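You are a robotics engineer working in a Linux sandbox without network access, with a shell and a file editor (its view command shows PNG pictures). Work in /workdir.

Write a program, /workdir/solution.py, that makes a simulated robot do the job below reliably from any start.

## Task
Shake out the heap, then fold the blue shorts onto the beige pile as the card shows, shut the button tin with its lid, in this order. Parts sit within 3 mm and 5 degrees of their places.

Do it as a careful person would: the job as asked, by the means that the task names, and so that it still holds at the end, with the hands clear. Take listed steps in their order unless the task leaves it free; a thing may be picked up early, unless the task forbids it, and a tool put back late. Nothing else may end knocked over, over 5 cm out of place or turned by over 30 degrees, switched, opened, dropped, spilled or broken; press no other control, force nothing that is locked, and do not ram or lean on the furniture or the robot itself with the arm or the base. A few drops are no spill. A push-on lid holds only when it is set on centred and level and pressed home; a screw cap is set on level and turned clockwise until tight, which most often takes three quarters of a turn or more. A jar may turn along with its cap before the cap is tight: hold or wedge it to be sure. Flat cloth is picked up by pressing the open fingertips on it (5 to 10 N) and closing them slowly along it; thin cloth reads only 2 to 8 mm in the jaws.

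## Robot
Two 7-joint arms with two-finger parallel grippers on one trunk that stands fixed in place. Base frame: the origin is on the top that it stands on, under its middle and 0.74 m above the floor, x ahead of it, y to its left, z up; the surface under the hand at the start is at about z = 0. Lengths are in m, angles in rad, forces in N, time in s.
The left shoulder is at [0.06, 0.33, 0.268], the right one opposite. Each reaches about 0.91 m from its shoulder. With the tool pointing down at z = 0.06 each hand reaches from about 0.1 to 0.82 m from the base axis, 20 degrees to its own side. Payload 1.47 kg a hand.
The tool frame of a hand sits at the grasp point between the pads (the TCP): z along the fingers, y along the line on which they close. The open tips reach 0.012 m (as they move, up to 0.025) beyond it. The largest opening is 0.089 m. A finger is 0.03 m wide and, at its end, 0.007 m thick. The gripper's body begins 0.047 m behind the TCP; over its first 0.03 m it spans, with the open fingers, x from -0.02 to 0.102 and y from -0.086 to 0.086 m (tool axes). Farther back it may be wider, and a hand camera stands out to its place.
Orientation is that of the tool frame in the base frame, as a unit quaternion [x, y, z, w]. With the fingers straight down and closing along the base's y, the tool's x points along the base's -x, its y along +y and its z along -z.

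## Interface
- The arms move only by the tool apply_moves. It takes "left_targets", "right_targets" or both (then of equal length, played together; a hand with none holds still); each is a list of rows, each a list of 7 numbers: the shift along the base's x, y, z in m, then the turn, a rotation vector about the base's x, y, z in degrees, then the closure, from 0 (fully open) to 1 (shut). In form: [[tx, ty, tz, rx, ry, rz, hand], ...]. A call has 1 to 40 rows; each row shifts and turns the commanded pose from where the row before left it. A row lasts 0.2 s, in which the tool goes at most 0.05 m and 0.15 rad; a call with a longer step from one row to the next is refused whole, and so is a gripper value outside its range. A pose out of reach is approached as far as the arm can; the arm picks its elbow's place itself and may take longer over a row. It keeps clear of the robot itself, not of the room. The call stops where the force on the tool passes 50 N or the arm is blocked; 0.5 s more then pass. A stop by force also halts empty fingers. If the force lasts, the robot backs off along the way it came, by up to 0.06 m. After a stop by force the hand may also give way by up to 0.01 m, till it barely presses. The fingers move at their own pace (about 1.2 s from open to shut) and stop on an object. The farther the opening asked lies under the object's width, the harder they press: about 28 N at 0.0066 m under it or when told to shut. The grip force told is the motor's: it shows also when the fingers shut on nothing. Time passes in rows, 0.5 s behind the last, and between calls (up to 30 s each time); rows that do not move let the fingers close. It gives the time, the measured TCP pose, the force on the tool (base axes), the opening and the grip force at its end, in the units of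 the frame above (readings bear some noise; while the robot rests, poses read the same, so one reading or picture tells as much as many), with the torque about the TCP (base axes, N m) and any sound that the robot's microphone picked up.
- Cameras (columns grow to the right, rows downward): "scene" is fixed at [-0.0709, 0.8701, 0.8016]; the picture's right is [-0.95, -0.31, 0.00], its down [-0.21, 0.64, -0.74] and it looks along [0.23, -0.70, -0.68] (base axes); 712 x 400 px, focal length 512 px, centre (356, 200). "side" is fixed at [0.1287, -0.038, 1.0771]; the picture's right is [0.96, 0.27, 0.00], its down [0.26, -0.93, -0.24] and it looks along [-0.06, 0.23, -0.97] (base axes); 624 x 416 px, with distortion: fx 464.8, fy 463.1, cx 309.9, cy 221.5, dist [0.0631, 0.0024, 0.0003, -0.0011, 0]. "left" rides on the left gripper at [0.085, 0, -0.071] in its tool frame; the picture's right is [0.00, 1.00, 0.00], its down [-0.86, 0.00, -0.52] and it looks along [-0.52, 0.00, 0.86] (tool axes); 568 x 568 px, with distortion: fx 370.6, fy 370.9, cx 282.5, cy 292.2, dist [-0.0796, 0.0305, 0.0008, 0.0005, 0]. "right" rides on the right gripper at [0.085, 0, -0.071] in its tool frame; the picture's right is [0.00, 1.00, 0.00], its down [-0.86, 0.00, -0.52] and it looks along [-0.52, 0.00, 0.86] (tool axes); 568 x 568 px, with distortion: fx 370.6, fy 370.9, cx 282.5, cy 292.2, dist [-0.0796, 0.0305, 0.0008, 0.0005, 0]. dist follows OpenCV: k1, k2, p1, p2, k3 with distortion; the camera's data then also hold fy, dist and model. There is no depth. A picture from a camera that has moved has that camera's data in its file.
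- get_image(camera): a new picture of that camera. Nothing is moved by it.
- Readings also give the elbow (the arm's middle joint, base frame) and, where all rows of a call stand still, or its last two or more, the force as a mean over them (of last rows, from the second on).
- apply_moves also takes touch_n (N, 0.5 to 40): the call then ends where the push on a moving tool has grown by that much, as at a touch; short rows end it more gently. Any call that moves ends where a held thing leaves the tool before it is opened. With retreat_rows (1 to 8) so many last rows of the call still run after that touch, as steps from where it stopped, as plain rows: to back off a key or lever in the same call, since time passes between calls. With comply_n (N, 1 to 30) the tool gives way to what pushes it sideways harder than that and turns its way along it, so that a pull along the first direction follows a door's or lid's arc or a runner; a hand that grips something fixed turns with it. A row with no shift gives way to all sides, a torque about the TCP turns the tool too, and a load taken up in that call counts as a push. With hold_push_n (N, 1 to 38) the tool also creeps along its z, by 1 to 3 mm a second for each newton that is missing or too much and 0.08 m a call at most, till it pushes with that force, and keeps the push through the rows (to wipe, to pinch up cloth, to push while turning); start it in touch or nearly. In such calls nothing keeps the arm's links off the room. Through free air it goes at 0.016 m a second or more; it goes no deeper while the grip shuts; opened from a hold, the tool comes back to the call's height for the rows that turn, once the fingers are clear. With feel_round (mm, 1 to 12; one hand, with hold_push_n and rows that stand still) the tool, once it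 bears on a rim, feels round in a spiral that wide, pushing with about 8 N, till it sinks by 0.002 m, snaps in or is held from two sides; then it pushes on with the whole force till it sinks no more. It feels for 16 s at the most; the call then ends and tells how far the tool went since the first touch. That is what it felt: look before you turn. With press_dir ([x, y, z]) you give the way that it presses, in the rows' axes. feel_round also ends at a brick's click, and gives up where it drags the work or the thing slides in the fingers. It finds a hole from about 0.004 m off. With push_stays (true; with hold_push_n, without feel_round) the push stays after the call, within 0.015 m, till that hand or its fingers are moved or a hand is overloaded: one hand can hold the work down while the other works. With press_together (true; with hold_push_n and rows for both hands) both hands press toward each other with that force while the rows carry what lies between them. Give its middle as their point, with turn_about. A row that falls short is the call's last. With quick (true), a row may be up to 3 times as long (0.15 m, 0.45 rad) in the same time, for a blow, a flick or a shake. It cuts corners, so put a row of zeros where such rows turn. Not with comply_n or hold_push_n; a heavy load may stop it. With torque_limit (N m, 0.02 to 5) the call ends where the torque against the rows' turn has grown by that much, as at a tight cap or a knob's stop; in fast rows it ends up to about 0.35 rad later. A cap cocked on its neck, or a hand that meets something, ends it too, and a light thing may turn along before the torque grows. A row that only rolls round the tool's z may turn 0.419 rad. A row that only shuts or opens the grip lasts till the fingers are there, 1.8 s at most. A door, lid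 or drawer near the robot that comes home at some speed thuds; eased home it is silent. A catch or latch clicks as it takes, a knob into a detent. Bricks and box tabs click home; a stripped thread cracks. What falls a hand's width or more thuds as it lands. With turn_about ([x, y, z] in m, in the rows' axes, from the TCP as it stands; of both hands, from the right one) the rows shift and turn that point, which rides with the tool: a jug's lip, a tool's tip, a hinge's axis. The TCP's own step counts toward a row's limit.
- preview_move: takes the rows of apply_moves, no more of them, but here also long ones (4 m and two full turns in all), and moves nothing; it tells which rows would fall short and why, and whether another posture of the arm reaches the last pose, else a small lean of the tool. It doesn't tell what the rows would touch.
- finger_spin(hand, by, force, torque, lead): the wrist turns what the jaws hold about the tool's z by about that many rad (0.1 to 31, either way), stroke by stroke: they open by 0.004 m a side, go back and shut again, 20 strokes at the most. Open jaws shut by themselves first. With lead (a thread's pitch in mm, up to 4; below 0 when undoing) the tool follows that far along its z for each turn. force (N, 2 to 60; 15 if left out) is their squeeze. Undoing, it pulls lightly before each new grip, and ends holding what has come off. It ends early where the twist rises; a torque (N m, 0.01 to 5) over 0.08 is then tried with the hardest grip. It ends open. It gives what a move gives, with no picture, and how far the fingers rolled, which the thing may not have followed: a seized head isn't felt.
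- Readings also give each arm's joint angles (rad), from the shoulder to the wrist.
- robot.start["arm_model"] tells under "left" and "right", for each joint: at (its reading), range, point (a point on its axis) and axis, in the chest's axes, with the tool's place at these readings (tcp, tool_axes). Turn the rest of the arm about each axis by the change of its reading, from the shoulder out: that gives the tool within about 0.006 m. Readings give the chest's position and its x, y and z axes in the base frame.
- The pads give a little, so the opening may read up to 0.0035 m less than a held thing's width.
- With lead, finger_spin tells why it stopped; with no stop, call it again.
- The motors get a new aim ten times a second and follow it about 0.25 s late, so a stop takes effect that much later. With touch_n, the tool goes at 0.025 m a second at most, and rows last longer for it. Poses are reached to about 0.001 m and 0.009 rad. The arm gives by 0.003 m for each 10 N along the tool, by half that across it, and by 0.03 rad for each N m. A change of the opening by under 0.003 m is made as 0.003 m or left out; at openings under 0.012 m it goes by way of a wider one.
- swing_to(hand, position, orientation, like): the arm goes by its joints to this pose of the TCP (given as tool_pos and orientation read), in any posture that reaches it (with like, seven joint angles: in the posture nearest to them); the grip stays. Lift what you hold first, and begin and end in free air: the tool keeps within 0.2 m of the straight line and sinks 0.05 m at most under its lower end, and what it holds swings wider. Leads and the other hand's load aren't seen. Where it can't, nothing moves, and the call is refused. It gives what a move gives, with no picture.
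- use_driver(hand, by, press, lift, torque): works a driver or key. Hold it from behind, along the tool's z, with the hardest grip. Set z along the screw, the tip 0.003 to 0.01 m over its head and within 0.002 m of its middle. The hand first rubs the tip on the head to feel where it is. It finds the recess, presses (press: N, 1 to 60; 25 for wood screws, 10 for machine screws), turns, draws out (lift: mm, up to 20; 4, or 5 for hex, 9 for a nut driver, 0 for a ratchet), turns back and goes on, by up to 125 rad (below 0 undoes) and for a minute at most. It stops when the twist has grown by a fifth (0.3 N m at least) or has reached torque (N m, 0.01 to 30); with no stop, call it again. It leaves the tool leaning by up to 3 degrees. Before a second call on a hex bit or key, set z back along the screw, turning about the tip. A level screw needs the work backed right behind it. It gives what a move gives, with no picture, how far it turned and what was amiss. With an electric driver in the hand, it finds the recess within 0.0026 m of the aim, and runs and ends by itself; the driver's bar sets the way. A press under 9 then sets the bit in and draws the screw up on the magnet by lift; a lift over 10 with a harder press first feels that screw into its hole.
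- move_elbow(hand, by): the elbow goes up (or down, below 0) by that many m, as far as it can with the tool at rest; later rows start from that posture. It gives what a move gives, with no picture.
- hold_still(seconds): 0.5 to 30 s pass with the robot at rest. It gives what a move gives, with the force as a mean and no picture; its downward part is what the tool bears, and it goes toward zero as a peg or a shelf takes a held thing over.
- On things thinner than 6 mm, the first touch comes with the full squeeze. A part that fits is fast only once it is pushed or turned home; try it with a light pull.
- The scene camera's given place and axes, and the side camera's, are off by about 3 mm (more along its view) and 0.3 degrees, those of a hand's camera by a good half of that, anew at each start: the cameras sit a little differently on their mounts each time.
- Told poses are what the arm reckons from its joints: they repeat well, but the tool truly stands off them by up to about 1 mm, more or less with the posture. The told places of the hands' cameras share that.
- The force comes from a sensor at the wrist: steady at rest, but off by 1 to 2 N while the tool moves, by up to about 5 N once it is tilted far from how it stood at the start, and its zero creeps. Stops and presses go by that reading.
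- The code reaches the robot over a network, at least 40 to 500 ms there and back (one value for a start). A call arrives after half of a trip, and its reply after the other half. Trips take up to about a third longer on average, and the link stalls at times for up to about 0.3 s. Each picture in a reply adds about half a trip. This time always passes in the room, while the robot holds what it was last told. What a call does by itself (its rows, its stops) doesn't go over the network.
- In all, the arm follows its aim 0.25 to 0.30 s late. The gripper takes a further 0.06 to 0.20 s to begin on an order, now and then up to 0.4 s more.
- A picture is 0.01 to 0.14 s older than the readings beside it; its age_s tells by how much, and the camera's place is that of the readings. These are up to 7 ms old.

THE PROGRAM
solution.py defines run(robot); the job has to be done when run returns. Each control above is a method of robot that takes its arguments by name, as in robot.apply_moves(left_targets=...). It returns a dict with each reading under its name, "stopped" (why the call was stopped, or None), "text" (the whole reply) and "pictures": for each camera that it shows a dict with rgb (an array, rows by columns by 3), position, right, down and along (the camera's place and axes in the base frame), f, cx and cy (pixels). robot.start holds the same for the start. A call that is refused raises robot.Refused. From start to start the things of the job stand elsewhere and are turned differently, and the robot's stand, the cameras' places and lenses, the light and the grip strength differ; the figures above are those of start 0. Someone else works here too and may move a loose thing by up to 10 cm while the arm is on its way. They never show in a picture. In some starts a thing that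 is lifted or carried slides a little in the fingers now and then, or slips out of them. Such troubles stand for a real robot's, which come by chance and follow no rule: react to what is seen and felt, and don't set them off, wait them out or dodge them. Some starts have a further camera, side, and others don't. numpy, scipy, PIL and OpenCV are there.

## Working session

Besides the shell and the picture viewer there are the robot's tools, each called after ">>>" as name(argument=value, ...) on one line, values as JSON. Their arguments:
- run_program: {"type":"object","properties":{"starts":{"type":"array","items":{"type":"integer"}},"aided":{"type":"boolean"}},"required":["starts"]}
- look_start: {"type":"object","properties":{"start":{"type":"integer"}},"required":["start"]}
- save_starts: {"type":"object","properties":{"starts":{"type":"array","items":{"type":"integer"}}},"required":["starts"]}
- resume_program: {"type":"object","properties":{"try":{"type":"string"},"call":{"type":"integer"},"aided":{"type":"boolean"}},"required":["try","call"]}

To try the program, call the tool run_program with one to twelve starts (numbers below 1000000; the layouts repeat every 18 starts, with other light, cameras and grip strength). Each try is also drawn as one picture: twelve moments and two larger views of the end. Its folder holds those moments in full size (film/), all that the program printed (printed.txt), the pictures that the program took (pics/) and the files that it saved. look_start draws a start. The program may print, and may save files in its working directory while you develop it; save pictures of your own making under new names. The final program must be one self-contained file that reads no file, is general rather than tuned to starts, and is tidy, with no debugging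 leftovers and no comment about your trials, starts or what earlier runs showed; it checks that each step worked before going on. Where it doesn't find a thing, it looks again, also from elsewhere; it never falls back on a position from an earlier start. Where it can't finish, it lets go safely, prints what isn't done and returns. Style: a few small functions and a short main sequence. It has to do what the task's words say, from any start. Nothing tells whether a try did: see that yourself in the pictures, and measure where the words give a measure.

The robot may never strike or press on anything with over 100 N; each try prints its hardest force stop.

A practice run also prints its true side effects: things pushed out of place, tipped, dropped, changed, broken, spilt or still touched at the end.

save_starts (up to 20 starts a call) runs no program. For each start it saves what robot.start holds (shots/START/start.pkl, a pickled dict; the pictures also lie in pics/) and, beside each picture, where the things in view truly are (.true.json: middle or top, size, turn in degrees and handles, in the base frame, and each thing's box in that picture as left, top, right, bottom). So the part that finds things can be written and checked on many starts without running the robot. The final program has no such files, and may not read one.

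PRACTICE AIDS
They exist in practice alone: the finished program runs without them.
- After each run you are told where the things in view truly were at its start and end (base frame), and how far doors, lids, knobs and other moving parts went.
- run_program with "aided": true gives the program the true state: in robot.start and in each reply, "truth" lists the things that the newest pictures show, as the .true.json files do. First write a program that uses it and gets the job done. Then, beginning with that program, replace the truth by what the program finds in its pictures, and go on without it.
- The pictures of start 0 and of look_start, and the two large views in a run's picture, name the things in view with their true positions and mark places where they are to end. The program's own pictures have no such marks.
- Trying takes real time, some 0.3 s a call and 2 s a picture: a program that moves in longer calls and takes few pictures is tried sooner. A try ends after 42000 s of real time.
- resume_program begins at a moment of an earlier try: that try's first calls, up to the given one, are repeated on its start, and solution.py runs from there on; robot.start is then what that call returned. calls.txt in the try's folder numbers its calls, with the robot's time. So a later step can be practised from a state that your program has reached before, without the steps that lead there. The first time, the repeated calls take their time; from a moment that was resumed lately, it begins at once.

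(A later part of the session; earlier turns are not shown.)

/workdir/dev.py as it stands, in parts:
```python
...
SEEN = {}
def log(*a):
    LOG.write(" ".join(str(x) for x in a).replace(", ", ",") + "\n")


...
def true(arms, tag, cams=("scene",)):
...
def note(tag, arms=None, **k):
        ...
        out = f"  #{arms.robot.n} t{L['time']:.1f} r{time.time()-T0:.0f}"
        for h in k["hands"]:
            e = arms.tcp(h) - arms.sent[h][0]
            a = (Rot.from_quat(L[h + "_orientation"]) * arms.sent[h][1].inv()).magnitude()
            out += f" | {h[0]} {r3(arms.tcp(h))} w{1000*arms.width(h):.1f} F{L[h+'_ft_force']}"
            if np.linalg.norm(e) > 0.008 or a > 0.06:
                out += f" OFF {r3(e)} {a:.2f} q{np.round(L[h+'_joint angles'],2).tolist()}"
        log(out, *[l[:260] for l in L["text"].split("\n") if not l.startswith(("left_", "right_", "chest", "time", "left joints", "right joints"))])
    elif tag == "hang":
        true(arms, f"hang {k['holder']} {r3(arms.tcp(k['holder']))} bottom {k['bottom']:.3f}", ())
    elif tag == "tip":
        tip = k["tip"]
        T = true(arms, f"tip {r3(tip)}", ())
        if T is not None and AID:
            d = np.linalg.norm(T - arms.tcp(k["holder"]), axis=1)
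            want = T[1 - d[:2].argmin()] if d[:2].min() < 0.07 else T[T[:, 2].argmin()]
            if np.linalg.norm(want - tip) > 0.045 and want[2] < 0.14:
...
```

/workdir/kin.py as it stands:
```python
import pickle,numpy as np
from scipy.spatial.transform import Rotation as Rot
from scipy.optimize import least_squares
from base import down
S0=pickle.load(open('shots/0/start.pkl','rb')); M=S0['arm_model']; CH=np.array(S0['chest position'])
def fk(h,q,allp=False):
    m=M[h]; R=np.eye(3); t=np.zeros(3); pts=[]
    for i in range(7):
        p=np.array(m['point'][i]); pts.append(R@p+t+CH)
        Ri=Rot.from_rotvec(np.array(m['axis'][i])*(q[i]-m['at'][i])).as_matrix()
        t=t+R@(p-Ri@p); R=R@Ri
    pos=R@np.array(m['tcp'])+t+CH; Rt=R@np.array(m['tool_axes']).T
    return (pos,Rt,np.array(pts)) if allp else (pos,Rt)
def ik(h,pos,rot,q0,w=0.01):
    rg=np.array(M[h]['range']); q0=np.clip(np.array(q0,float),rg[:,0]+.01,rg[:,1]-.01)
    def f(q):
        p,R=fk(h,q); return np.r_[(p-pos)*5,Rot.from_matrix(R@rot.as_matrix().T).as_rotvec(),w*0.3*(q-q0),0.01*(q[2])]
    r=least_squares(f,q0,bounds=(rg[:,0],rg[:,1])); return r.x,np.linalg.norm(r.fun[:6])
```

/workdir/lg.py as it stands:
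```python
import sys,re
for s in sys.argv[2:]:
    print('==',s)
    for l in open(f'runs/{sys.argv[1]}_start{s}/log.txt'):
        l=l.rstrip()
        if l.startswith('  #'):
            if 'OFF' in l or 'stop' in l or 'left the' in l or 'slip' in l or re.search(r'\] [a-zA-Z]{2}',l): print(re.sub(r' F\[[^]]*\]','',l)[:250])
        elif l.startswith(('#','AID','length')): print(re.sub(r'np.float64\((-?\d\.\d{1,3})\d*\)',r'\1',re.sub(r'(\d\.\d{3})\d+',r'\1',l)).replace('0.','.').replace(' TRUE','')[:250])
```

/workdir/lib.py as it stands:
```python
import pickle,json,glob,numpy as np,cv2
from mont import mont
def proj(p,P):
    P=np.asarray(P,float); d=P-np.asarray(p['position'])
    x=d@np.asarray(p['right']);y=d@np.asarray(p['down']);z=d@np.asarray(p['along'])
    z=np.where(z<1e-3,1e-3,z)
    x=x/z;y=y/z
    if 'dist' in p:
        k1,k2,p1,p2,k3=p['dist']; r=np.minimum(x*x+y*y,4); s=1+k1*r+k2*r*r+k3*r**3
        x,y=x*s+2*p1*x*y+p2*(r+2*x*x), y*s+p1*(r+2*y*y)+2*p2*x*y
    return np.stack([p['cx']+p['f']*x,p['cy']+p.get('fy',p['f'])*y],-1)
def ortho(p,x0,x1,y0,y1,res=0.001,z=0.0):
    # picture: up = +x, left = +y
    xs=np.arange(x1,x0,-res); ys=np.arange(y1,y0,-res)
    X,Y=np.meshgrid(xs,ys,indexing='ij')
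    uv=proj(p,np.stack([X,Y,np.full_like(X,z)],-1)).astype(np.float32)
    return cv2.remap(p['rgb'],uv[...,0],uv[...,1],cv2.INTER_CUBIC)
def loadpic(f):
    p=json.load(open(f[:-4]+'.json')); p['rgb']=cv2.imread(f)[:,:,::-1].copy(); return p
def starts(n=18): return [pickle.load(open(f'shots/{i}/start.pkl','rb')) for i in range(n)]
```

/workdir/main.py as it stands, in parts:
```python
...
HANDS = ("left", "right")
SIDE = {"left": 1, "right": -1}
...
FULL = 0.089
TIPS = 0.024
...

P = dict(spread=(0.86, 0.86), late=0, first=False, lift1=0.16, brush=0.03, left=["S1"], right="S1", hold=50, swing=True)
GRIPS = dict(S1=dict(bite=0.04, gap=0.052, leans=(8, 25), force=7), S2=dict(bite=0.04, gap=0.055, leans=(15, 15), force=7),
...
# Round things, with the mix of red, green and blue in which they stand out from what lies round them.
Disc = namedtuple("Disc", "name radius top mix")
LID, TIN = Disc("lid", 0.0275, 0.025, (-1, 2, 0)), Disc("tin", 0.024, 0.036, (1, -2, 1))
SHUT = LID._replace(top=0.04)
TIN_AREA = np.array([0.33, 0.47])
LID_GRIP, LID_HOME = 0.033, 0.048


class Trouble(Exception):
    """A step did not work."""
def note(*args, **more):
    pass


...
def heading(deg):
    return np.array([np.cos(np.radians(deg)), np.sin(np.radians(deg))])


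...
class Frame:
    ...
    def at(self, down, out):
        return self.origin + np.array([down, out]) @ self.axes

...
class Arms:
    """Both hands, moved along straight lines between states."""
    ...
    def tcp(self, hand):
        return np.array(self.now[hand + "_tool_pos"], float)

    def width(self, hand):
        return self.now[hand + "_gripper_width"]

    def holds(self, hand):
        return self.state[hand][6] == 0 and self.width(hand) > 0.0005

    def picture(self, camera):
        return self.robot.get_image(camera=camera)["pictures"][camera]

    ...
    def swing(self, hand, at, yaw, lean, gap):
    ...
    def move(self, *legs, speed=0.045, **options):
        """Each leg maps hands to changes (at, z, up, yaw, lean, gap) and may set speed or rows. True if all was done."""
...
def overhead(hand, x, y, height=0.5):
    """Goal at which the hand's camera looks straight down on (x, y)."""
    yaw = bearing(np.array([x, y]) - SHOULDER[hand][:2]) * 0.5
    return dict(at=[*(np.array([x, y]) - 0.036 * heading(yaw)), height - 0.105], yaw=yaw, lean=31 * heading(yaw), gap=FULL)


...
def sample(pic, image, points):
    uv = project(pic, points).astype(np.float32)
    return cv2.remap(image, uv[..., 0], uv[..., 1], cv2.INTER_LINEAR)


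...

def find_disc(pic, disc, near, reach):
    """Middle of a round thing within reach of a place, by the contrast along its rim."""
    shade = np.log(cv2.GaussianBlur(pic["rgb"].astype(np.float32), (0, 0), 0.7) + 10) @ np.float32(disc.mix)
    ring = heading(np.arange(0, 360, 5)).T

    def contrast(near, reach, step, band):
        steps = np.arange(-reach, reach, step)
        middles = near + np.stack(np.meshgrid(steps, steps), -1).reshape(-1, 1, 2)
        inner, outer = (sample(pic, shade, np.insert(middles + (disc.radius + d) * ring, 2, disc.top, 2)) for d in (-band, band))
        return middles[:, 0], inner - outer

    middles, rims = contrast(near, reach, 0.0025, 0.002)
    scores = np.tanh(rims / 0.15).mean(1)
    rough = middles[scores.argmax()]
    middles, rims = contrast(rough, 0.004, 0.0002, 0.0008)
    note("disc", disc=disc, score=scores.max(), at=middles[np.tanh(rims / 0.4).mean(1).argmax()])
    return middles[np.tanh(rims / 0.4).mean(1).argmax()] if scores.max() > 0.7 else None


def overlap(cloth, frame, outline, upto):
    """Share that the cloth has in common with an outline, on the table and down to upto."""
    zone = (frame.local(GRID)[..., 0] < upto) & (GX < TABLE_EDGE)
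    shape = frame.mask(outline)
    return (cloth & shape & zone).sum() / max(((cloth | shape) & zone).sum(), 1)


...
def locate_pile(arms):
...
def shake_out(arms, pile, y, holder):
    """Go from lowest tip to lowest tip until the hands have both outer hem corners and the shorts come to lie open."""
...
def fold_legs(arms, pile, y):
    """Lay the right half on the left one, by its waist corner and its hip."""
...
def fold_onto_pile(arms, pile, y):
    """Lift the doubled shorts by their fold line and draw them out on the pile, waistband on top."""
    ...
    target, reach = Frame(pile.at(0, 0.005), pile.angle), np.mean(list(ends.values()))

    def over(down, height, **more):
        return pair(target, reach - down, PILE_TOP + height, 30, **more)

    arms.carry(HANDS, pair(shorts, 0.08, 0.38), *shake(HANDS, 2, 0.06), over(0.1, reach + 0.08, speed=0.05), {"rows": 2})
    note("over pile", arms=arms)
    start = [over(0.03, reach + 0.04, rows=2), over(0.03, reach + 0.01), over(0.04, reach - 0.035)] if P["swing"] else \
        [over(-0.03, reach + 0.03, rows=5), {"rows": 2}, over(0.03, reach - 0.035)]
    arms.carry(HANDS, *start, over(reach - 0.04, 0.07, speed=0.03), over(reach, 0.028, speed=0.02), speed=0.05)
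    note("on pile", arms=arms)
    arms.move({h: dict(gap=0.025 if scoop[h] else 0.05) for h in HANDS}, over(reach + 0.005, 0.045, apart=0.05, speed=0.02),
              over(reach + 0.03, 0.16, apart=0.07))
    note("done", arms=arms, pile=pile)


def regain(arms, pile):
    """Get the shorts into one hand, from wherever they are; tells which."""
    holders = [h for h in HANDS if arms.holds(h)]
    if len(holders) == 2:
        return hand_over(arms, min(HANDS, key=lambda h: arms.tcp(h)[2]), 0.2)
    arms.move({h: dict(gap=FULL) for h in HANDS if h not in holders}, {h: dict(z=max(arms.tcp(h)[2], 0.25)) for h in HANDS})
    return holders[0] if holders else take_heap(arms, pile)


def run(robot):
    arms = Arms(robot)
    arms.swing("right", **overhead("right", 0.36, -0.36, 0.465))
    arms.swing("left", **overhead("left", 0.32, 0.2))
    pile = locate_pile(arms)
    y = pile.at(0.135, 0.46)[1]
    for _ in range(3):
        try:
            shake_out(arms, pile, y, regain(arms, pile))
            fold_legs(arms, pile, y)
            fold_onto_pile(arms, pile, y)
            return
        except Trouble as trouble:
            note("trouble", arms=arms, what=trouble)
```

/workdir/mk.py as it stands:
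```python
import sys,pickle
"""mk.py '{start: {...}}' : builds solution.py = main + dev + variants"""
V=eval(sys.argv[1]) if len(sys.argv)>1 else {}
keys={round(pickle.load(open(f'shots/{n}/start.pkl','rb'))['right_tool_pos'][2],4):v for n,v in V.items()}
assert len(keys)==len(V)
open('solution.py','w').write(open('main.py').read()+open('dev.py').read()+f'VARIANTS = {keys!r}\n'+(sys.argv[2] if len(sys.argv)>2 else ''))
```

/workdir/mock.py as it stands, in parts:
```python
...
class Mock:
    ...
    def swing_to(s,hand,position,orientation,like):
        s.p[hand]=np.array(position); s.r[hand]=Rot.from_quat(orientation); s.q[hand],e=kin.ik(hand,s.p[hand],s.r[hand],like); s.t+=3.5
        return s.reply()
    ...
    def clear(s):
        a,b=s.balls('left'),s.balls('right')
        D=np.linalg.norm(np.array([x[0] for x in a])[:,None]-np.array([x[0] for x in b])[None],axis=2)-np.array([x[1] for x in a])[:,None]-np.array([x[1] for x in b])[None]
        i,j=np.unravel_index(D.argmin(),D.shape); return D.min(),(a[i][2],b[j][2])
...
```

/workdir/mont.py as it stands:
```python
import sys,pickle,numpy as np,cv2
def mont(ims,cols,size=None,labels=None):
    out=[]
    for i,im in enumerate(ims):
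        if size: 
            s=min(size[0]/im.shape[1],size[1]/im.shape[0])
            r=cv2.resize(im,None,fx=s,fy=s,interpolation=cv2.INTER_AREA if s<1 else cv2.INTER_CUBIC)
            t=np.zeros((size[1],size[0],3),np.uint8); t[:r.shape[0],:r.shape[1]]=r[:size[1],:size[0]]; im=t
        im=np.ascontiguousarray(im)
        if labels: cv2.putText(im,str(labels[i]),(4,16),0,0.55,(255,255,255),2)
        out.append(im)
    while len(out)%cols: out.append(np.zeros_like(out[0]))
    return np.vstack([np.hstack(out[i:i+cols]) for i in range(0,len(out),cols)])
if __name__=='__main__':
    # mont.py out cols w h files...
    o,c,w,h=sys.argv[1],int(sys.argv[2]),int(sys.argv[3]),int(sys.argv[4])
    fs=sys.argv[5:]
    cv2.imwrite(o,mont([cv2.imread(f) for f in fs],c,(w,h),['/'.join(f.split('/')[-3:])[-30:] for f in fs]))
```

```bash
cd /workdir; python3 - <<'E'
s=open('main.py').read()
s=s.replace('''Disc = namedtuple("Disc", "name radius top mix")
LID, TIN = Disc("lid", 0.0275, 0.025, (-1, 2, 0)), Disc("tin", 0.024, 0.036, (1, -2, 1))
SHUT = LID._replace(top=0.04)
TIN_AREA = np.array([0.33, 0.47])
LID_GRIP, LID_HOME = 0.033, 0.048
''','''Disc = namedtuple("Disc", "name radius top mix least")
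LID, TIN = Disc("lid", 0.0275, 0.025, (-1, 2, 0), 0.75), Disc("tin", 0.024, 0.036, (1, -2, 1), 0.4)
SHUT = LID._replace(top=0.04)
''')
a=s.index("def find_disc"); b=s.index("def overlap(cloth")
s=s[:a]+'''def find_disc(pic, disc, near, reach):
    """Middle of a round thing within reach of a place, by the contrast along its rim."""
    shade = np.log(cv2.GaussianBlur(pic["rgb"].astype(np.float32), (0, 0), 0.7) + 10) @ np.float32(disc.mix)
    ring = heading(np.arange(0, 360, 5)).T

    def best(near, reach, step, radius, band, enough):
        steps = np.arange(-reach, reach, step)
        middles = near + np.stack(np.meshgrid(steps, steps), -1).reshape(-1, 1, 2)
        inner, outer = (sample(pic, shade, np.insert(middles + (radius + d) * ring, 2, disc.top, 2)) for d in (-band, band))
        scores = np.tanh((inner - outer) / enough).mean(1)
        return scores.max(), tuple(middles[scores.argmax(), 0])

    score, rough = best(near, reach, 0.0025, disc.radius, 0.0022, 0.15)
    fine = max(best(rough, 0.004, 0.0002, disc.radius * scale, 0.0008, 0.4) for scale in np.arange(0.94, 1.09, 0.02))[1]
    note("disc", disc=disc, score=score, at=fine)
    return np.array(fine) if score > disc.least else None


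'''+s[b:]
s=s.replace('''def regain(arms''','''def regain(arms''')
a=s.index("def run(robot)")
s=s[:a]+'''def fold_shorts(arms):
    pile = locate_pile(arms)
    y = pile.at(0.135, 0.46)[1]
    shake_out(arms, pile, y, regain(arms, pile))
    fold_legs(arms, pile, y)
    fold_onto_pile(arms, pile, y)


# ---------------------------------------------------------------- tin

def look_for(arms, disc, spot, height, yaw, reach):
    """Look down with the left hand, the spot a little ahead of what the fingers may hold."""
    goal = dict(at=[*(spot - 0.07 * heading(yaw)), height - 0.105], yaw=yaw, lean=31 * heading(yaw))
    arms.move({"left": goal}, speed=0.07)
    return find_disc(arms.picture("left"), disc, spot, reach)


def locate_disc(arms, disc):
    """Middle of a round thing, from two opposite views, in which the camera's errors cancel."""
    for x, y, yaw in ((0.32, 0.47, 0), (0.26, 0.47, 50), (0.26, 0.47, -50)):
        spot = look_for(arms, disc, np.array([x, y]), 0.42, yaw, 0.2)
        if spot is not None:
            first, second = (look_for(arms, disc, spot, 0.25, yaw, 0.05) for yaw in (-80, 100))
            if first is not None and second is not None and np.linalg.norm(first - second) < 0.015:
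                return (first + second) / 2
    raise Trouble(f"the {disc.name} is not seen")


def lower_on(arms, spot, start, end):
    """Lower the upright left hand over a spot until it touches."""
    arms.move({"left": dict(at=[*spot, 0.11], yaw=30, lean=[0, 0]), "speed": 0.07}, {"left": dict(z=start)})
    arms.move({"left": dict(z=end)}, touch_n=3)


def feel_top(arms, spot):
    arms.move({"left": dict(z=max(arms.tcp("left")[2], 0.1))}, {"left": dict(gap=0.02)})
    lower_on(arms, spot, 0.085, 0.03)
    return arms.tcp("left")[2] - TIPS


def take_lid(arms):
    lid = locate_disc(arms, LID)
    top = feel_top(arms, lid)
    note("lid top", arms=arms, top=top, at=lid)
    if top < 0.012:
        raise Trouble("the lid is not where it was seen")
    arms.move({"left": dict(up=0.015)}, {"left": dict(gap=0.075)}, {"left": dict(z=top + 0.008)}, {"left": dict(gap=0.0)}, {"left": dict(z=0.12)})
    if abs(arms.width("left") - 2 * LID.radius) > 0.004:
        raise Trouble("the lid is not in the fingers")


def shut_tin(arms):
    take_lid(arms)
    tin = locate_disc(arms, TIN)
    if not arms.holds("left"):
        raise Trouble("the lid has left the fingers")
    lower_on(arms, tin, 0.075, 0.04)
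    note("lid set", arms=arms, at=tin)
    if arms.tcp("left")[2] < 0.043:
        raise Trouble("the tin is not under the lid")
    arms.move({"left": dict(gap=0.075)})
    feel_top(arms, tin)
    arms.move({"left": {}, "rows": 5}, hold_push_n=25)
    top = arms.tcp("left")[2] - TIPS
    note("lid pressed", arms=arms, top=top, at=tin)
    arms.move({"left": dict(z=0.12)}, {"left": dict(gap=FULL)})
    if abs(top - SHUT.top) > 0.004 or look_for(arms, SHUT, tin, 0.3, 30, 0.008) is None:
        raise Trouble("the lid does not sit on the tin")


# ---------------------------------------------------------------- job

def let_go(arms):
    """Set down on the free middle of the table whatever the hands hold, and lift them clear."""
    for h in HANDS:
        if arms.holds(h):
            arms.move({h: dict(z=max(arms.tcp(h)[2], 0.2))}, {h: dict(at=[0.33, 0.12 + 0.13 * SIDE[h], 0.2], lean=[0, 0])}, {h: dict(z=0.07)})
            arms.move({h: dict(z=0.025)}, touch_n=3)
        arms.move({h: dict(gap=FULL)}, {h: dict(z=max(arms.tcp(h)[2], 0.25))})


def attempt(arms, step, times):
    for _ in range(times):
        try:
            step(arms)
            return True
        except Trouble as trouble:
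            note("trouble", arms=arms, what=trouble)
    return False


def run(robot):
    arms = Arms(robot)
    arms.swing("right", **overhead("right", 0.36, -0.36, 0.465))
    arms.swing("left", **overhead("left", 0.32, 0.2))
    if P["lid"]:
        for _ in range(3):
            if attempt(arms, shut_tin, 1):
                break
            let_go(arms)
    if P["cloth"]:
        attempt(arms, fold_shorts, 3)
'''
s=s.replace("hold=50, swing=True)","hold=50, swing=True, lid=False, cloth=True)")
s=s.replace("[over(-0.03, reach + 0.03, rows=5)","[over(-0.015, reach + 0.03, rows=5)")
open('main.py','w').write(s)
d=open('dev.py').read()
d=d.replace('''    elif tag == "hang":''','''    elif tag == "disc":
        t = SEEN.get("red button tin" if k["disc"].name == "tin" else "button tin lid")
        log("#disc", k["disc"].name, f"{k['score']:.2f}", t and np.round(1000 * (np.array(k["at"]) - t["centre"][:2]), 1))
    elif tag.startswith("lid"):
        arms.picture("left")
        a, b = SEEN.get("red button tin"), SEEN.get("button tin lid")
        log("#" + tag, f"z {arms.tcp('left')[2]:.4f} at", np.round(k["at"], 4), "tin", a and a["centre"], "lid", b and b["centre"], b and b.get("tilt"))
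    elif tag == "hang":''')
open('dev.py','w').write(d)
E
cat > dry2.py <<'E'
import sys,numpy as np
from mock import Mock
src=open('main.py').read()+open('dev.py').read()+"VARIANTS={}\n"
for lid,tin in(((.43,.51),(.25,.435)),((.355,.43),(.30,.505)),((.45,.6),(.2,.55))):
    G={}; exec(src,G); G['P'].update(lid=True,cloth=False)
    G['find_disc']=lambda pic,disc,near,reach: np.array(tin if disc.name=='tin' or disc.top>0.03 else lid)
    G['Arms'].width=lambda s,h:0.055
    G['feel_top0']=G['feel_top']; G['feel_top']=lambda a,s:(G['feel_top0'](a,s),0.025)[1]
    G['run'](Mock(0)); print([l[-150:] for l in open('log.txt') if 'REACH' in l or 'CLOSE' in l][:4])
E
python3 dry2.py; python3 mk.py "{}" "P.update(lid=True,cloth=False)"
```

```text
finished
[]
finished
[]
finished
[]
```

>>> run_program(starts=[0,1,4,5,8,13], aided=true)

```text
start 0: the program ran to its end; ended at 70 s after 37 calls; force stops 0; side effects: none; picture: runs/016_start0/film.png
truly, at the start (base frame, m): blue shorts middle [0.283, 0.048, 0.029], its own corners (two of the hem, then the upper outer ends) [[0.33, 0.019, 0.001], [0.309, 0.113, 0.001], [0.295, 0.149, 0.036], [0.327, 0.046, 0.003]], the middle of its top edge [0.265, 0.134, 0.042], 20% lying open; red button tin middle [0.3, 0.502, 0.018], turned 54.0 degrees; button tin lid middle [0.396, 0.44, 0.016], turned 83.0 degrees; lid mat middle [0.396, 0.44, 0.004], turned 83.0 degrees
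truly, at the end (base frame, m): blue shorts middle [0.283, 0.048, 0.029], its own corners (two of the hem, then the upper outer ends) [[0.33, 0.019, 0.001], [0.309, 0.113, 0.001], [0.295, 0.149, 0.036], [0.327, 0.046, 0.003]], the middle of its top edge [0.265, 0.134, 0.042], 20% lying open; red button tin middle [0.3, 0.503, 0.018], turned 55.0 degrees; button tin lid middle [0.301, 0.503, 0.032], turned 86.0 degrees; lid mat middle [0.396, 0.44, 0.004], turned 83.0 degrees; red band t-shirt middle [0.023, 0.573, 0.037], its own corners (two of the hem, then the upper outer ends) [[-0.036, 0.547, 0.001], [0.014, 0.594, 0.001], [0.128, 0.561, 0.006], [0.049, 0.532, 0.001]], the middle of its top edge [0.035, 0.559, 0.076], 16% lying open; folded shorts middle [0.309, -0.264, 0.032], turned 86.0 degrees; folded shorts middle [0.304, -0.259, 0.016], turned 83.0 degrees; linen board middle [0.304, -0.261, 0.004], turned 85.0 degrees
finished

start 1: the program ran to its end; ended at 56 s after 37 calls; force stops 0; side effects: none; picture: runs/016_start1/film.png
truly, at the start (base frame, m): blue shorts middle [0.283, 0.048, 0.029], its own corners (two of the hem, then the upper outer ends) [[0.33, 0.018, 0.001], [0.31, 0.113, 0.001], [0.295, 0.149, 0.036], [0.327, 0.046, 0.003]], the middle of its top edge [0.266, 0.133, 0.042], 20% lying open; red button tin middle [0.28, 0.463, 0.018], turned 74.0 degrees; button tin lid middle [0.424, 0.44, 0.016], turned 74.0 degrees; red band t-shirt middle [0.023, 0.573, 0.037], its own corners (two of the hem, then the upper outer ends) [[-0.036, 0.547, 0.001], [0.015, 0.594, 0.001], [0.129, 0.561, 0.006], [0.049, 0.532, 0.001]], the middle of its top edge [0.035, 0.559, 0.076], 16% lying open
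truly, at the end (base frame, m): blue shorts middle [0.283, 0.048, 0.029], its own corners (two of the hem, then the upper outer ends) [[0.33, 0.018, 0.001], [0.31, 0.113, 0.001], [0.295, 0.149, 0.036], [0.327, 0.046, 0.003]], the middle of its top edge [0.266, 0.133, 0.042], 20% lying open; red button tin middle [0.28, 0.463, 0.018], turned 74.0 degrees; button tin lid middle [0.28, 0.463, 0.032], turned 74.0 degrees; lid mat middle [0.424, 0.44, 0.004], turned 74.0 degrees; red band t-shirt middle [0.023, 0.573, 0.037], its own corners (two of the hem, then the upper outer ends) [[-0.036, 0.547, 0.001], [0.015, 0.594, 0.001], [0.129, 0.561, 0.006], [0.049, 0.532, 0.001]], the middle of its top edge [0.035, 0.559, 0.076], 16% lying open; folded shorts middle [0.307, -0.371, 0.032], turned 89.0 degrees; folded shorts middle [0.301, -0.366, 0.016], turned 86.0 degrees; linen board middle [0.302, -0.368, 0.004], turned 88.0 degrees
finished

start 4: the program ran to its end; ended at 55 s after 37 calls; force stops 0; side effects: none; picture: runs/016_start4/film.png
truly, at the start (base frame, m): blue shorts middle [0.285, 0.035, 0.031], its own corners (two of the hem, then the upper outer ends) [[0.333, 0.024, 0.001], [0.321, 0.154, 0.002], [0.218, 0.158, 0.006], [0.196, 0.008, 0.004]], the middle of its top edge [0.26, 0.102, 0.001], 18% lying open; red button tin middle [0.253, 0.478, 0.018], turned 66.0 degrees; button tin lid middle [0.374, 0.494, 0.016], turned 59.0 degrees; lid mat middle [0.374, 0.494, 0.004], turned 59.0 degrees
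truly, at the end (base frame, m): blue shorts middle [0.285, 0.035, 0.031], its own corners (two of the hem, then the upper outer ends) [[0.333, 0.024, 0.001], [0.321, 0.154, 0.002], [0.218, 0.158, 0.006], [0.196, 0.008, 0.004]], the middle of its top edge [0.26, 0.102, 0.001], 18% lying open; red button tin middle [0.252, 0.479, 0.018], turned 65.0 degrees; button tin lid middle [0.251, 0.479, 0.032], turned 64.0 degrees; red band t-shirt middle [0.023, 0.573, 0.037], its own corners (two of the hem, then the upper outer ends) [[-0.036, 0.547, 0.001], [0.014, 0.594, 0.001], [0.128, 0.561, 0.006], [0.049, 0.532, 0.001]], the middle of its top edge [0.035, 0.559, 0.076], 16% lying open; lid mat middle [0.374, 0.494, 0.004], turned 59.0 degrees; folded shorts middle [0.312, -0.357, 0.032], turned 98.0 degrees; folded shorts middle [0.306, -0.352, 0.016], turned 95.0 degrees; linen board middle [0.307, -0.355, 0.004], turned 96.0 degrees
finished

start 5: the program ran to its end; ended at 61 s after 31 calls; force stops 0; side effects: none; picture: runs/016_start5/film.png
truly, at the start (base frame, m): blue shorts middle [0.277, 0.072, 0.029], its own corners (two of the hem, then the upper outer ends) [[0.23, 0.101, 0.001], [0.251, 0.007, 0.001], [0.265, -0.029, 0.036], [0.233, 0.074, 0.003]], the middle of its top edge [0.295, -0.014, 0.042], 20% lying open; red button tin middle [0.3, 0.454, 0.018], turned 117.0 degrees; button tin lid middle [0.425, 0.48, 0.016], turned 87.0 degrees; red band t-shirt middle [0.023, 0.573, 0.037], its own corners (two of the hem, then the upper outer ends) [[-0.036, 0.547, 0.001], [0.014, 0.594, 0.001], [0.128, 0.561, 0.006], [0.049, 0.532, 0.001]], the middle of its top edge [0.035, 0.559, 0.076], 16% lying open
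truly, at the end (base frame, m): blue shorts middle [0.277, 0.072, 0.029], its own corners (two of the hem, then the upper outer ends) [[0.23, 0.101, 0.001], [0.251, 0.007, 0.001], [0.265, -0.029, 0.036], [0.233, 0.074, 0.003]], the middle of its top edge [0.295, -0.014, 0.042], 20% lying open; red button tin middle [0.301, 0.454, 0.018], turned 117.0 degrees; button tin lid middle [0.3, 0.454, 0.032], turned 87.0 degrees; lid mat middle [0.425, 0.48, 0.004], turned 87.0 degrees; red band t-shirt middle [0.023, 0.573, 0.037], its own corners (two of the hem, then the upper outer ends) [[-0.036, 0.547, 0.001], [0.014, 0.594, 0.001], [0.128, 0.561, 0.006], [0.049, 0.532, 0.001]], the middle of its top edge [0.035, 0.559, 0.076], 16% lying open; folded shorts middle [0.312, -0.335, 0.032], turned 98.0 degrees; folded shorts middle [0.305, -0.331, 0.016], turned 95.0 degrees; linen board middle [0.306, -0.333, 0.004], turned 97.0 degrees
finished

start 8: the program ran to its end; ended at 49 s after 31 calls; force stops 0; side effects: none; picture: runs/016_start8/film.png
truly, at the start (base frame, m): blue shorts middle [0.285, 0.035, 0.031], its own corners (two of the hem, then the upper outer ends) [[0.333, 0.023, 0.001], [0.321, 0.154, 0.002], [0.218, 0.158, 0.006], [0.196, 0.008, 0.004]], the middle of its top edge [0.26, 0.102, 0.001], 18% lying open; red button tin middle [0.295, 0.497, 0.018], turned 83.0 degrees; button tin lid middle [0.401, 0.433, 0.016], turned 76.0 degrees; red band t-shirt middle [0.023, 0.573, 0.037], its own corners (two of the hem, then the upper outer ends) [[-0.036, 0.547, 0.001], [0.015, 0.594, 0.001], [0.129, 0.561, 0.006], [0.049, 0.532, 0.001]], the middle of its top edge [0.035, 0.559, 0.076], 16% lying open
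truly, at the end (base frame, m): blue shorts middle [0.285, 0.035, 0.031], its own corners (two of the hem, then the upper outer ends) [[0.333, 0.023, 0.001], [0.321, 0.154, 0.002], [0.218, 0.158, 0.006], [0.196, 0.008, 0.004]], the middle of its top edge [0.26, 0.102, 0.001], 18% lying open; red button tin middle [0.295, 0.498, 0.018], turned 84.0 degrees; button tin lid middle [0.295, 0.498, 0.032], turned 86.0 degrees; lid mat middle [0.401, 0.433, 0.004], turned 76.0 degrees; red band t-shirt middle [0.023, 0.573, 0.037], its own corners (two of the hem, then the upper outer ends) [[-0.036, 0.547, 0.001], [0.015, 0.594, 0.001], [0.129, 0.561, 0.006], [0.049, 0.532, 0.001]], the middle of its top edge [0.035, 0.559, 0.076], 16% lying open; folded shorts middle [0.324, -0.365, 0.032], turned 94.0 degrees; folded shorts middle [0.317, -0.36, 0.016], turned 91.0 degrees; linen board middle [0.318, -0.363, 0.004], turned 93.0 degrees
finished

start 13: the program ran to its end; ended at 67 s after 37 calls; force stops 0; side effects: none; picture: runs/016_start13/film.png
truly, at the start (base frame, m): blue shorts middle [0.275, 0.085, 0.031], its own corners (two of the hem, then the upper outer ends) [[0.227, 0.096, 0.001], [0.239, -0.034, 0.002], [0.342, -0.038, 0.006], [0.364, 0.112, 0.004]], the middle of its top edge [0.3, 0.018, 0.001], 18% lying open; red button tin middle [0.265, 0.492, 0.018], turned 96.0 degrees; button tin lid middle [0.402, 0.45, 0.016], turned 64.0 degrees; red band t-shirt middle [0.023, 0.573, 0.037], its own corners (two of the hem, then the upper outer ends) [[-0.036, 0.547, 0.001], [0.015, 0.594, 0.001], [0.129, 0.561, 0.006], [0.049, 0.532, 0.001]], the middle of its top edge [0.035, 0.559, 0.076], 16% lying open
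truly, at the end (base frame, m): blue shorts middle [0.275, 0.085, 0.031], its own corners (two of the hem, then the upper outer ends) [[0.227, 0.096, 0.001], [0.239, -0.034, 0.002], [0.342, -0.038, 0.006], [0.364, 0.112, 0.004]], the middle of its top edge [0.3, 0.018, 0.001], 18% lying open; red button tin middle [0.267, 0.492, 0.018], turned 96.0 degrees; button tin lid middle [0.267, 0.492, 0.032], turned 64.0 degrees; red band t-shirt middle [0.023, 0.573, 0.037], its own corners (two of the hem, then the upper outer ends) [[-0.036, 0.547, 0.001], [0.015, 0.594, 0.001], [0.129, 0.561, 0.006], [0.049, 0.532, 0.001]], the middle of its top edge [0.035, 0.559, 0.076], 16% lying open; lid mat middle [0.402, 0.45, 0.004], turned 64.0 degrees; folded shorts middle [0.314, -0.268, 0.032], turned 88.0 degrees; folded shorts middle [0.308, -0.263, 0.016], turned 85.0 degrees; linen board middle [0.309, -0.266, 0.004], turned 86.0 degrees
finished
```

```bash
cd /workdir; python3 lg.py 016 0 1 4 5 8 13 | grep -v "stopped in row . (left hand): the force on the tool changed" | cut -c1-220
```

```text
== 0
#disc lid 1.00 [.5 5.2]
#disc lid 1.00 [2.2 .4]
#disc lid 1.00 [-3.5  2.7]
#lid top z .049 at [.395 .441] tin [.3,.502,.018] lid [.396,.44,.016] 0
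#disc tin .48 [-171.3   56. ]
#disc tin .53 [-181.5   61.7]
#disc tin .45 [-178.4   85.6]
#disc tin .71 [-3.1  3.8]
#disc tin .81 [ 1.3 -.4]
#disc tin .67 [-4.3  2.3]
#lid set z .048 at [.298 .503 ] tin [.3,.503,.018] lid [.3,.503,.032] 0
#lid pressed z .065 at [.298 .503 ] tin [.3,.503,.018] lid [.301,.503,.032] 0
  #35 t67.5 r281 | l [0.298,0.504,0.111] w88.8 OFF [-0.002,-0.0,-0.009] 0.01 q[0.57,-1.05,-1.2,2.72,-1.01,1.24,0.67]
#disc lid .99 [.1 5.1]
== 1
#disc lid 1.00 [-1.3  3.7]
#disc lid 1.00 [1.4 1. ]
#disc lid 1.00 [-3.   .2]
#lid top z .049 at [.423 .440] tin [.28,.463,.018] lid [.424,.44,.016] 0
#disc tin .44 [-154.6   98.2]
#disc tin .51 [-162.4  105.1]
#disc tin .41 [-156.3  122.3]
#disc tin .66 [-2.7  2.2]
#disc tin .82 [1.5 .7]
#disc tin .73 [-3.1  .1]
#lid set z .048 at [.279 .463] tin [.279,.463,.018] lid [.278,.462,.032] 0
#lid pressed z .064 at [.279 .463] tin [.28,.463,.018] lid [.28,.463,.032] 0
  #35 t54.5 r227 | l [0.278,0.463,0.106] w20.1 OFF [-0.001,-0.001,-0.014] 0.00 q[0.41,-1.0,-1.04,2.87,-0.92,1.15,0.68] stopped in row 2 (left hand): the held thing left the tool; the commanded pose is now the measured on
#disc lid 1.00 [-1.3  1.4]
== 4
#disc lid 1.00 [-.3  2.7]
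#disc lid 1.00 [1.2 1.9]
#disc lid 1.00 [.3 .2]
#lid top z .049 at [.374 .495] tin [.253,.478,.018] lid [.374,.494,.016] 0
#disc tin .46 [-134.2   66.6]
#disc tin .47 [-136.1   86.9]
#disc tin .46 [-13.   103.5]
#disc tin .50 [-.5  .8]
#disc tin .80 [.8 2. ]
#disc tin .68 [-.3 -.2]
#lid set z .048 at [.253 .478] tin [.252,.479,.018] lid [.251,.479,.032] 0
#lid pressed z .065 at [.253 .478] tin [.252,.479,.018] lid [.252,.48,.032] 0
  #36 t54.7 r229 | l [0.192,0.443,0.186] w88.7 OFF [-0.001,-0.001,-0.009] 0.01 q[-0.04,-1.7,-0.59,3.01,-0.61,1.63,0.41]
#disc lid .99 [-.5  . ]
== 5
#disc lid 1.00 [ 2.3 -.8]
#disc lid 1.00 [ .4 -1.4]
#disc lid 1.00 [1.  .9]
#lid top z .049 at [.425 .479] tin [.3,.454,.018] lid [.425,.48,.016] 0
#disc tin .50 [ 3.  -1.3]
#disc tin .86 [ .3 -1.5]
#disc tin .56 [1.1 .4]
#lid set z .049 at [.300 .453] tin [.3,.454,.018] lid [.301,.453,.032] 0
#lid pressed z .065 at [.300 .453] tin [.301,.454,.018] lid [.301,.454,.032] 0
  #29 t58.4 r225 | l [0.3,0.454,0.112] w88.8 OFF [-0.001,-0.0,-0.008] 0.00 q[0.56,-1.0,-1.08,2.81,-0.94,1.18,0.78]
#disc lid 1.00 [ 3.3 -.6]
== 8
#disc lid 1.00 [.5 .7]
#disc lid 1.00 [.1 .3]
#disc lid 1.00 [ 1.7 -.5]
#lid top z .049 at [.401 .432] tin [.295,.497,.018] lid [.401,.433,.016] 0
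#disc tin .50 [1.3 .5]
#disc tin .75 [-.6  .9]
#disc tin .69 [ 1.9 -.1]
#lid set z .048 at [.295 .497] tin [.295,.498,.018] lid [.295,.498,.033] 0
#lid pressed z .065 at [.295 .497] tin [.295,.498,.018] lid [.295,.498,.032] 0
  #29 t47.2 r188 | l [0.296,0.498,0.111] w88.8 OFF [-0.001,0.0,-0.009] 0.01 q[0.54,-1.03,-1.17,2.74,-1.0,1.22,0.67]
#disc lid .99 [1.4 .1]
== 13
#disc lid 1.00 [ 1.1 -1. ]
#disc lid 1.00 [ .1 -.2]
#disc lid 1.00 [1.1 1.1]
#lid top z .050 at [.402 .450] tin [.265,.492,.018] lid [.402,.45,.016] 0
#disc tin .43 [-142.5   47.2]
#disc tin .40 [-148.1   69.2]
#disc tin .40 [-143.1   68.9]
#disc tin .59 [ 2.1 -.1]
#disc tin .77 [-.2 -.9]
#disc tin .66 [.9 .5]
#lid set z .049 at [.265 .491] tin [.266,.492,.018] lid [.267,.491,.032] 0
#lid pressed z .065 at [.265 .491] tin [.267,.492,.018] lid [.267,.492,.032] 0
  #36 t66.4 r270 | l [0.204,0.456,0.187] w88.7 OFF [-0.001,-0.001,-0.008] 0.00 q[-0.02,-1.66,-0.65,3.0,-0.68,1.57,0.42]
#disc lid 1.00 [ 1.6 -1.3]
```

```bash
cd /workdir; python3 - <<'E'
s=open('main.py').read()
s=s.replace('''        scores = np.tanh((inner - outer) / enough).mean(1)
''','''        rims = np.tanh((inner - outer) / enough)
        scores = rims.mean(1) - rims.std(1) * (step > 0.001)
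''')
s=s.replace("(-1, 2, 0), 0.75)","(-1, 2, 0), 0.6)").replace("(1, -2, 1), 0.4)","(1, -2, 1), 0.15)")
s=s.replace('''    arms.move({"left": dict(up=0.015)}, {"left": dict(gap=0.075)}, {"left": dict(z=top + 0.008)}, {"left": dict(gap=0.0)}, {"left": dict(z=0.12)})
''','''    arms.move({"left": dict(up=0.015)})
    arms.move({"left": dict(gap=0.075)}, {"left": dict(z=top + 0.008)}, {"left": dict(gap=0.0)}, {"left": dict(z=0.12)})
''')
s=s.replace('''    arms.move({"left": dict(z=0.12)}, {"left": dict(gap=FULL)})
    if abs(top''','''    arms.move({"left": dict(z=0.12)})
    if abs(top''')
open('main.py','w').write(s)
E
cat > t.py <<'E'
import numpy as np,glob,re,time,json
from lib import loadpic
G={}; exec(open('main.py').read(),G); globals().update(G)
out=[]
G['note']=lambda tag,**k: out.append(k)
for d in sorted(glob.glob('runs/016*')):
    n=d.split('start')[1]
    T={}
    for f in glob.glob(f'shots/{n}/pics/*.true.json'):
        T.update({t['name']:t['centre'] for t in json.load(open(f))['things']})
    s=d[-3:]
    for f in sorted(glob.glob(d+'/pics/*_left.png'))[1:]:
        p=loadpic(f)
        if p['position'][2]<0.235: continue
        find_disc(p,TIN,np.array([.32,.47]),0.2); k=out[-1]
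        s+=f" | z{p['position'][2]:.2f} {k['score']:.2f} {np.linalg.norm(1000*(np.array(k['at'])-T['red button tin'][:2])):.0f}"
    print(s)
E
python3 t.py
cat > solution.py <<'E'
import numpy as np
from scipy.spatial.transform import Rotation as Rot
def run(robot):
    r=Rot.from_euler("z",30,degrees=True)*Rot.from_quat([1,0,0,0])
    g=robot.swing_to(hand="left",position=[0.36,0.5,0.12],orientation=r.as_quat().tolist(),like=[-0.5,-0.5,0,1.8,0,1.2,0])
    p=np.array(g["left_tool_pos"])
    for z in (0.11,0.035):
      for rad in (0.23,0.21,0.19,0.17,0.15):
        t=np.array([0.06+rad*0.87,0.33+rad*0.5,z])
        o=robot.preview_move(left_targets=[[*(t-p),0,0,0,0]])
        print(z,rad,o["text"][:200].replace("\n"," "))
E
```

```text
rt0 | z0.42 0.22 4 | z0.25 0.16 2 | z0.25 0.16 5 | z0.42 0.06 4 | z0.25 0.17 2 | z0.42 0.48 5 | z0.25 0.35 1 | z0.25 0.30 5 | z0.29 0.02 182
rt1 | z0.42 0.38 4 | z0.25 0.39 3 | z0.25 0.36 3 | z0.42 0.00 188 | z0.25 0.07 29 | z0.42 0.51 3 | z0.25 0.47 2 | z0.25 0.59 3 | z0.28 0.02 3
t13 | z0.42 0.40 2 | z0.25 0.22 1 | z0.25 0.30 2 | z0.42 0.05 150 | z0.25 0.62 2 | z0.42 0.39 2 | z0.25 0.47 1 | z0.25 0.48 1 | z0.27 0.00 235
rt4 | z0.42 0.28 2 | z0.25 0.47 4 | z0.25 0.65 2 | z0.42 0.04 150 | z0.25 0.85 3 | z0.42 0.26 1 | z0.25 0.72 2 | z0.25 0.57 0 | z0.27 0.05 3
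rt5 | z0.42 0.41 3 | z0.25 0.16 3 | z0.25 0.37 0 | z0.42 0.18 3 | z0.25 0.51 2 | z0.25 0.24 187 | z0.28 0.01 3
rt8 | z0.42 0.38 1 | z0.25 0.00 292 | z0.25 0.36 2 | z0.42 0.21 1 | z0.25 0.68 1 | z0.25 0.58 2 | z0.28 0.00 157
```

>>> run_program(starts=[4], aided=true)

```text
start 4: the program ran to its end; ended at 4 s after 11 calls; force stops 0; side effects: none; picture: runs/017_start4/film.png
truly, at the start (base frame, m): blue shorts middle [0.285, 0.035, 0.031], its own corners (two of the hem, then the upper outer ends) [[0.333, 0.024, 0.001], [0.321, 0.154, 0.002], [0.218, 0.158, 0.006], [0.196, 0.008, 0.004]], the middle of its top edge [0.26, 0.102, 0.001], 18% lying open; red button tin middle [0.253, 0.478, 0.018], turned 66.0 degrees; button tin lid middle [0.374, 0.494, 0.016], turned 59.0 degrees; lid mat middle [0.374, 0.494, 0.004], turned 59.0 degrees
truly, at the end (base frame, m): blue shorts middle [0.285, 0.035, 0.031], its own corners (two of the hem, then the upper outer ends) [[0.333, 0.024, 0.001], [0.321, 0.154, 0.002], [0.218, 0.158, 0.006], [0.196, 0.008, 0.004]], the middle of its top edge [0.26, 0.102, 0.001], 18% lying open; red button tin middle [0.253, 0.478, 0.018], turned 66.0 degrees; button tin lid middle [0.374, 0.494, 0.016], turned 59.0 degrees; lid mat middle [0.374, 0.494, 0.004], turned 59.0 degrees; red band t-shirt middle [0.023, 0.573, 0.037], its own corners (two of the hem, then the upper outer ends) [[-0.036, 0.547, 0.001], [0.014, 0.594, 0.001], [0.128, 0.561, 0.006], [0.049, 0.532, 0.001]], the middle of its top edge [0.035, 0.559, 0.076], 16% lying open
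0.11 0.23 every row is in reach
0.11 0.21 every row is in reach
0.11 0.19 every row is in reach
0.11 0.17 every row is in reach
0.11 0.15 every row is in reach
0.035 0.23 every row is in reach
0.035 0.21 every row is in reach
0.035 0.19 every row is in reach
0.035 0.17 left hand would fall short: row 1 (row 1: the arm would meet the robot's body; short by 0.023 m and 0.0 rad; another posture of the arm reaches the last pose)
0.035 0.15 left hand would fall short: row 1 (row 1: the arm would meet the robot's body; short by 0.034 m and 0.0 rad; another posture of the arm reaches the last pose)
```

```bash
cd /workdir; cat > t.py <<'E'
import numpy as np,glob,re,time,json,cv2
from lib import loadpic
G={}; exec(open('main.py').read(),G); globals().update(G)
ring=heading(np.arange(0,360,7.5)).T
steps=np.arange(-.2,.2,.0025); M=np.array([.32,.47])+np.stack(np.meshgrid(steps,steps),-1).reshape(-1,1,2)
res={}
for d in sorted(glob.glob('runs/016*')+glob.glob('runs/004*')):
    n=d.split('start')[1]
    T={}
    for f in glob.glob(f'shots/{n}/pics/*.true.json'):
        T.update({t['name']:t['centre'] for t in json.load(open(f))['things']})
    fs=sorted(glob.glob(d+'/pics/*_left.png'))[1:]
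    for f in (fs[:-1] if '016' in d else fs[:1]):
        p=loadpic(f)
        if p['position'][2]<0.41: continue
        L=np.log(cv2.GaussianBlur(p['rgb'].astype(np.float32),(0,0),.7)+10)
        S={r:sample(p,L,np.insert(M+r*ring,2,0.036,2)) for r in (0.012,0.0218,0.0262,0.028)}
        near=np.linalg.norm(M[:,0]-T['red button tin'][:2],axis=1)
        def add(k,sc): res.setdefault(k,[]).append((sc[near<0.008].max(),sc[near>0.02].max()))
        for mix in ((1,-2,1),(0,-1,1),(-.5,-.5,1),(0.5,-1.5,1)):
            m=np.float32(mix)
            for o in (0.0262,0.028):
                rim=np.tanh((S[0.0218]-S[o])@m/0.15).mean(1)
                add((mix,o,'rim'),rim)
                if mix==(1,-2,1):
                    add((mix,o,'ridge'),np.minimum(rim,np.tanh(((S[0.0218]-S[0.012])@m).mean(1)/0.1)))
                    add((mix,o,'busy'),np.minimum(rim,np.tanh((S[0.012]@np.float32([-1,0,1])).std(1)/0.3)))
for k,v in res.items():
    v=np.array(v); print(k,'true min %.2f false max %.2f margin %.2f'%(v[:,0].min(),v[:,1].max(),(v[:,0]-v[:,1]).min()),len(v))
E
python3 t.py
```

```text
((1, -2, 1), 0.0262, 'rim') true min 0.02 false max 0.48 margin -0.43 22
((1, -2, 1), 0.0262, 'ridge') true min -0.03 false max 0.27 margin -0.24 22
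((1, -2, 1), 0.0262, 'busy') true min 0.02 false max 0.46 margin -0.43 22
((1, -2, 1), 0.028, 'rim') true min 0.01 false max 0.50 margin -0.48 22
((1, -2, 1), 0.028, 'ridge') true min -0.03 false max 0.28 margin -0.28 22
((1, -2, 1), 0.028, 'busy') true min 0.01 false max 0.48 margin -0.47 22
((0, -1, 1), 0.0262, 'rim') true min 0.04 false max 0.63 margin -0.35 22
((0, -1, 1), 0.028, 'rim') true min 0.02 false max 0.86 margin -0.40 22
((-0.5, -0.5, 1), 0.0262, 'rim') true min 0.03 false max 0.77 margin -0.39 22
((-0.5, -0.5, 1), 0.028, 'rim') true min 0.01 false max 0.96 margin -0.60 22
((0.5, -1.5, 1), 0.0262, 'rim') true min 0.03 false max 0.41 margin -0.35 22
((0.5, -1.5, 1), 0.028, 'rim') true min 0.03 false max 0.55 margin -0.36 22
```

```bash
cd /workdir; cat >> t.py <<'E'
for k in (((1,-2,1),0.0262,'rim'),((1,-2,1),0.0262,'ridge'),((0.5,-1.5,1),0.0262,'rim')):
    print(k,np.sort(np.array(res[k])[:,0]).round(2))
E
sed -i 's/if p\[.position.\]\[2\]<0.41: continue/if p["position"][2]<0.235: continue/' t.py; python3 t.py | tail -16
```

```text
((-0.5, -0.5, 1), 0.028, 'rim') true min 0.01 false max 0.97 margin -0.60 50
((0.5, -1.5, 1), 0.0262, 'rim') true min 0.03 false max 0.48 margin -0.35 50
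((0.5, -1.5, 1), 0.028, 'rim') true min 0.03 false max 0.55 margin -0.36 50
((1, -2, 1), 0.0262, 'rim') [0.02 0.03 0.17 0.38 0.46 0.5  0.5  0.5  0.52 0.54 0.55 0.57 0.57 0.59
 0.6  0.6  0.61 0.62 0.63 0.63 0.64 0.64 0.65 0.66 0.66 0.68 0.71 0.71
 0.72 0.72 0.72 0.74 0.74 0.75 0.77 0.77 0.77 0.78 0.8  0.8  0.81 0.81
 0.82 0.84 0.84 0.85 0.85 0.88 0.9  0.96]
((1, -2, 1), 0.0262, 'ridge') [-0.03  0.02  0.17  0.38  0.46  0.49  0.5   0.5   0.52  0.54  0.55  0.57
  0.57  0.59  0.6   0.6   0.61  0.62  0.63  0.63  0.64  0.64  0.65  0.66
  0.66  0.68  0.71  0.71  0.72  0.72  0.72  0.74  0.74  0.75  0.77  0.77
  0.77  0.78  0.8   0.8   0.81  0.81  0.82  0.84  0.84  0.85  0.85  0.88
  0.9   0.96]
((0.5, -1.5, 1), 0.0262, 'rim') [0.03 0.03 0.1  0.37 0.38 0.45 0.45 0.47 0.47 0.49 0.51 0.53 0.53 0.54
 0.56 0.57 0.58 0.58 0.62 0.65 0.65 0.66 0.66 0.67 0.69 0.69 0.7  0.7
 0.7  0.72 0.73 0.73 0.74 0.74 0.75 0.76 0.77 0.79 0.81 0.83 0.85 0.88
 0.9  0.9  0.91 0.93 0.93 0.94 0.95 0.96]
```

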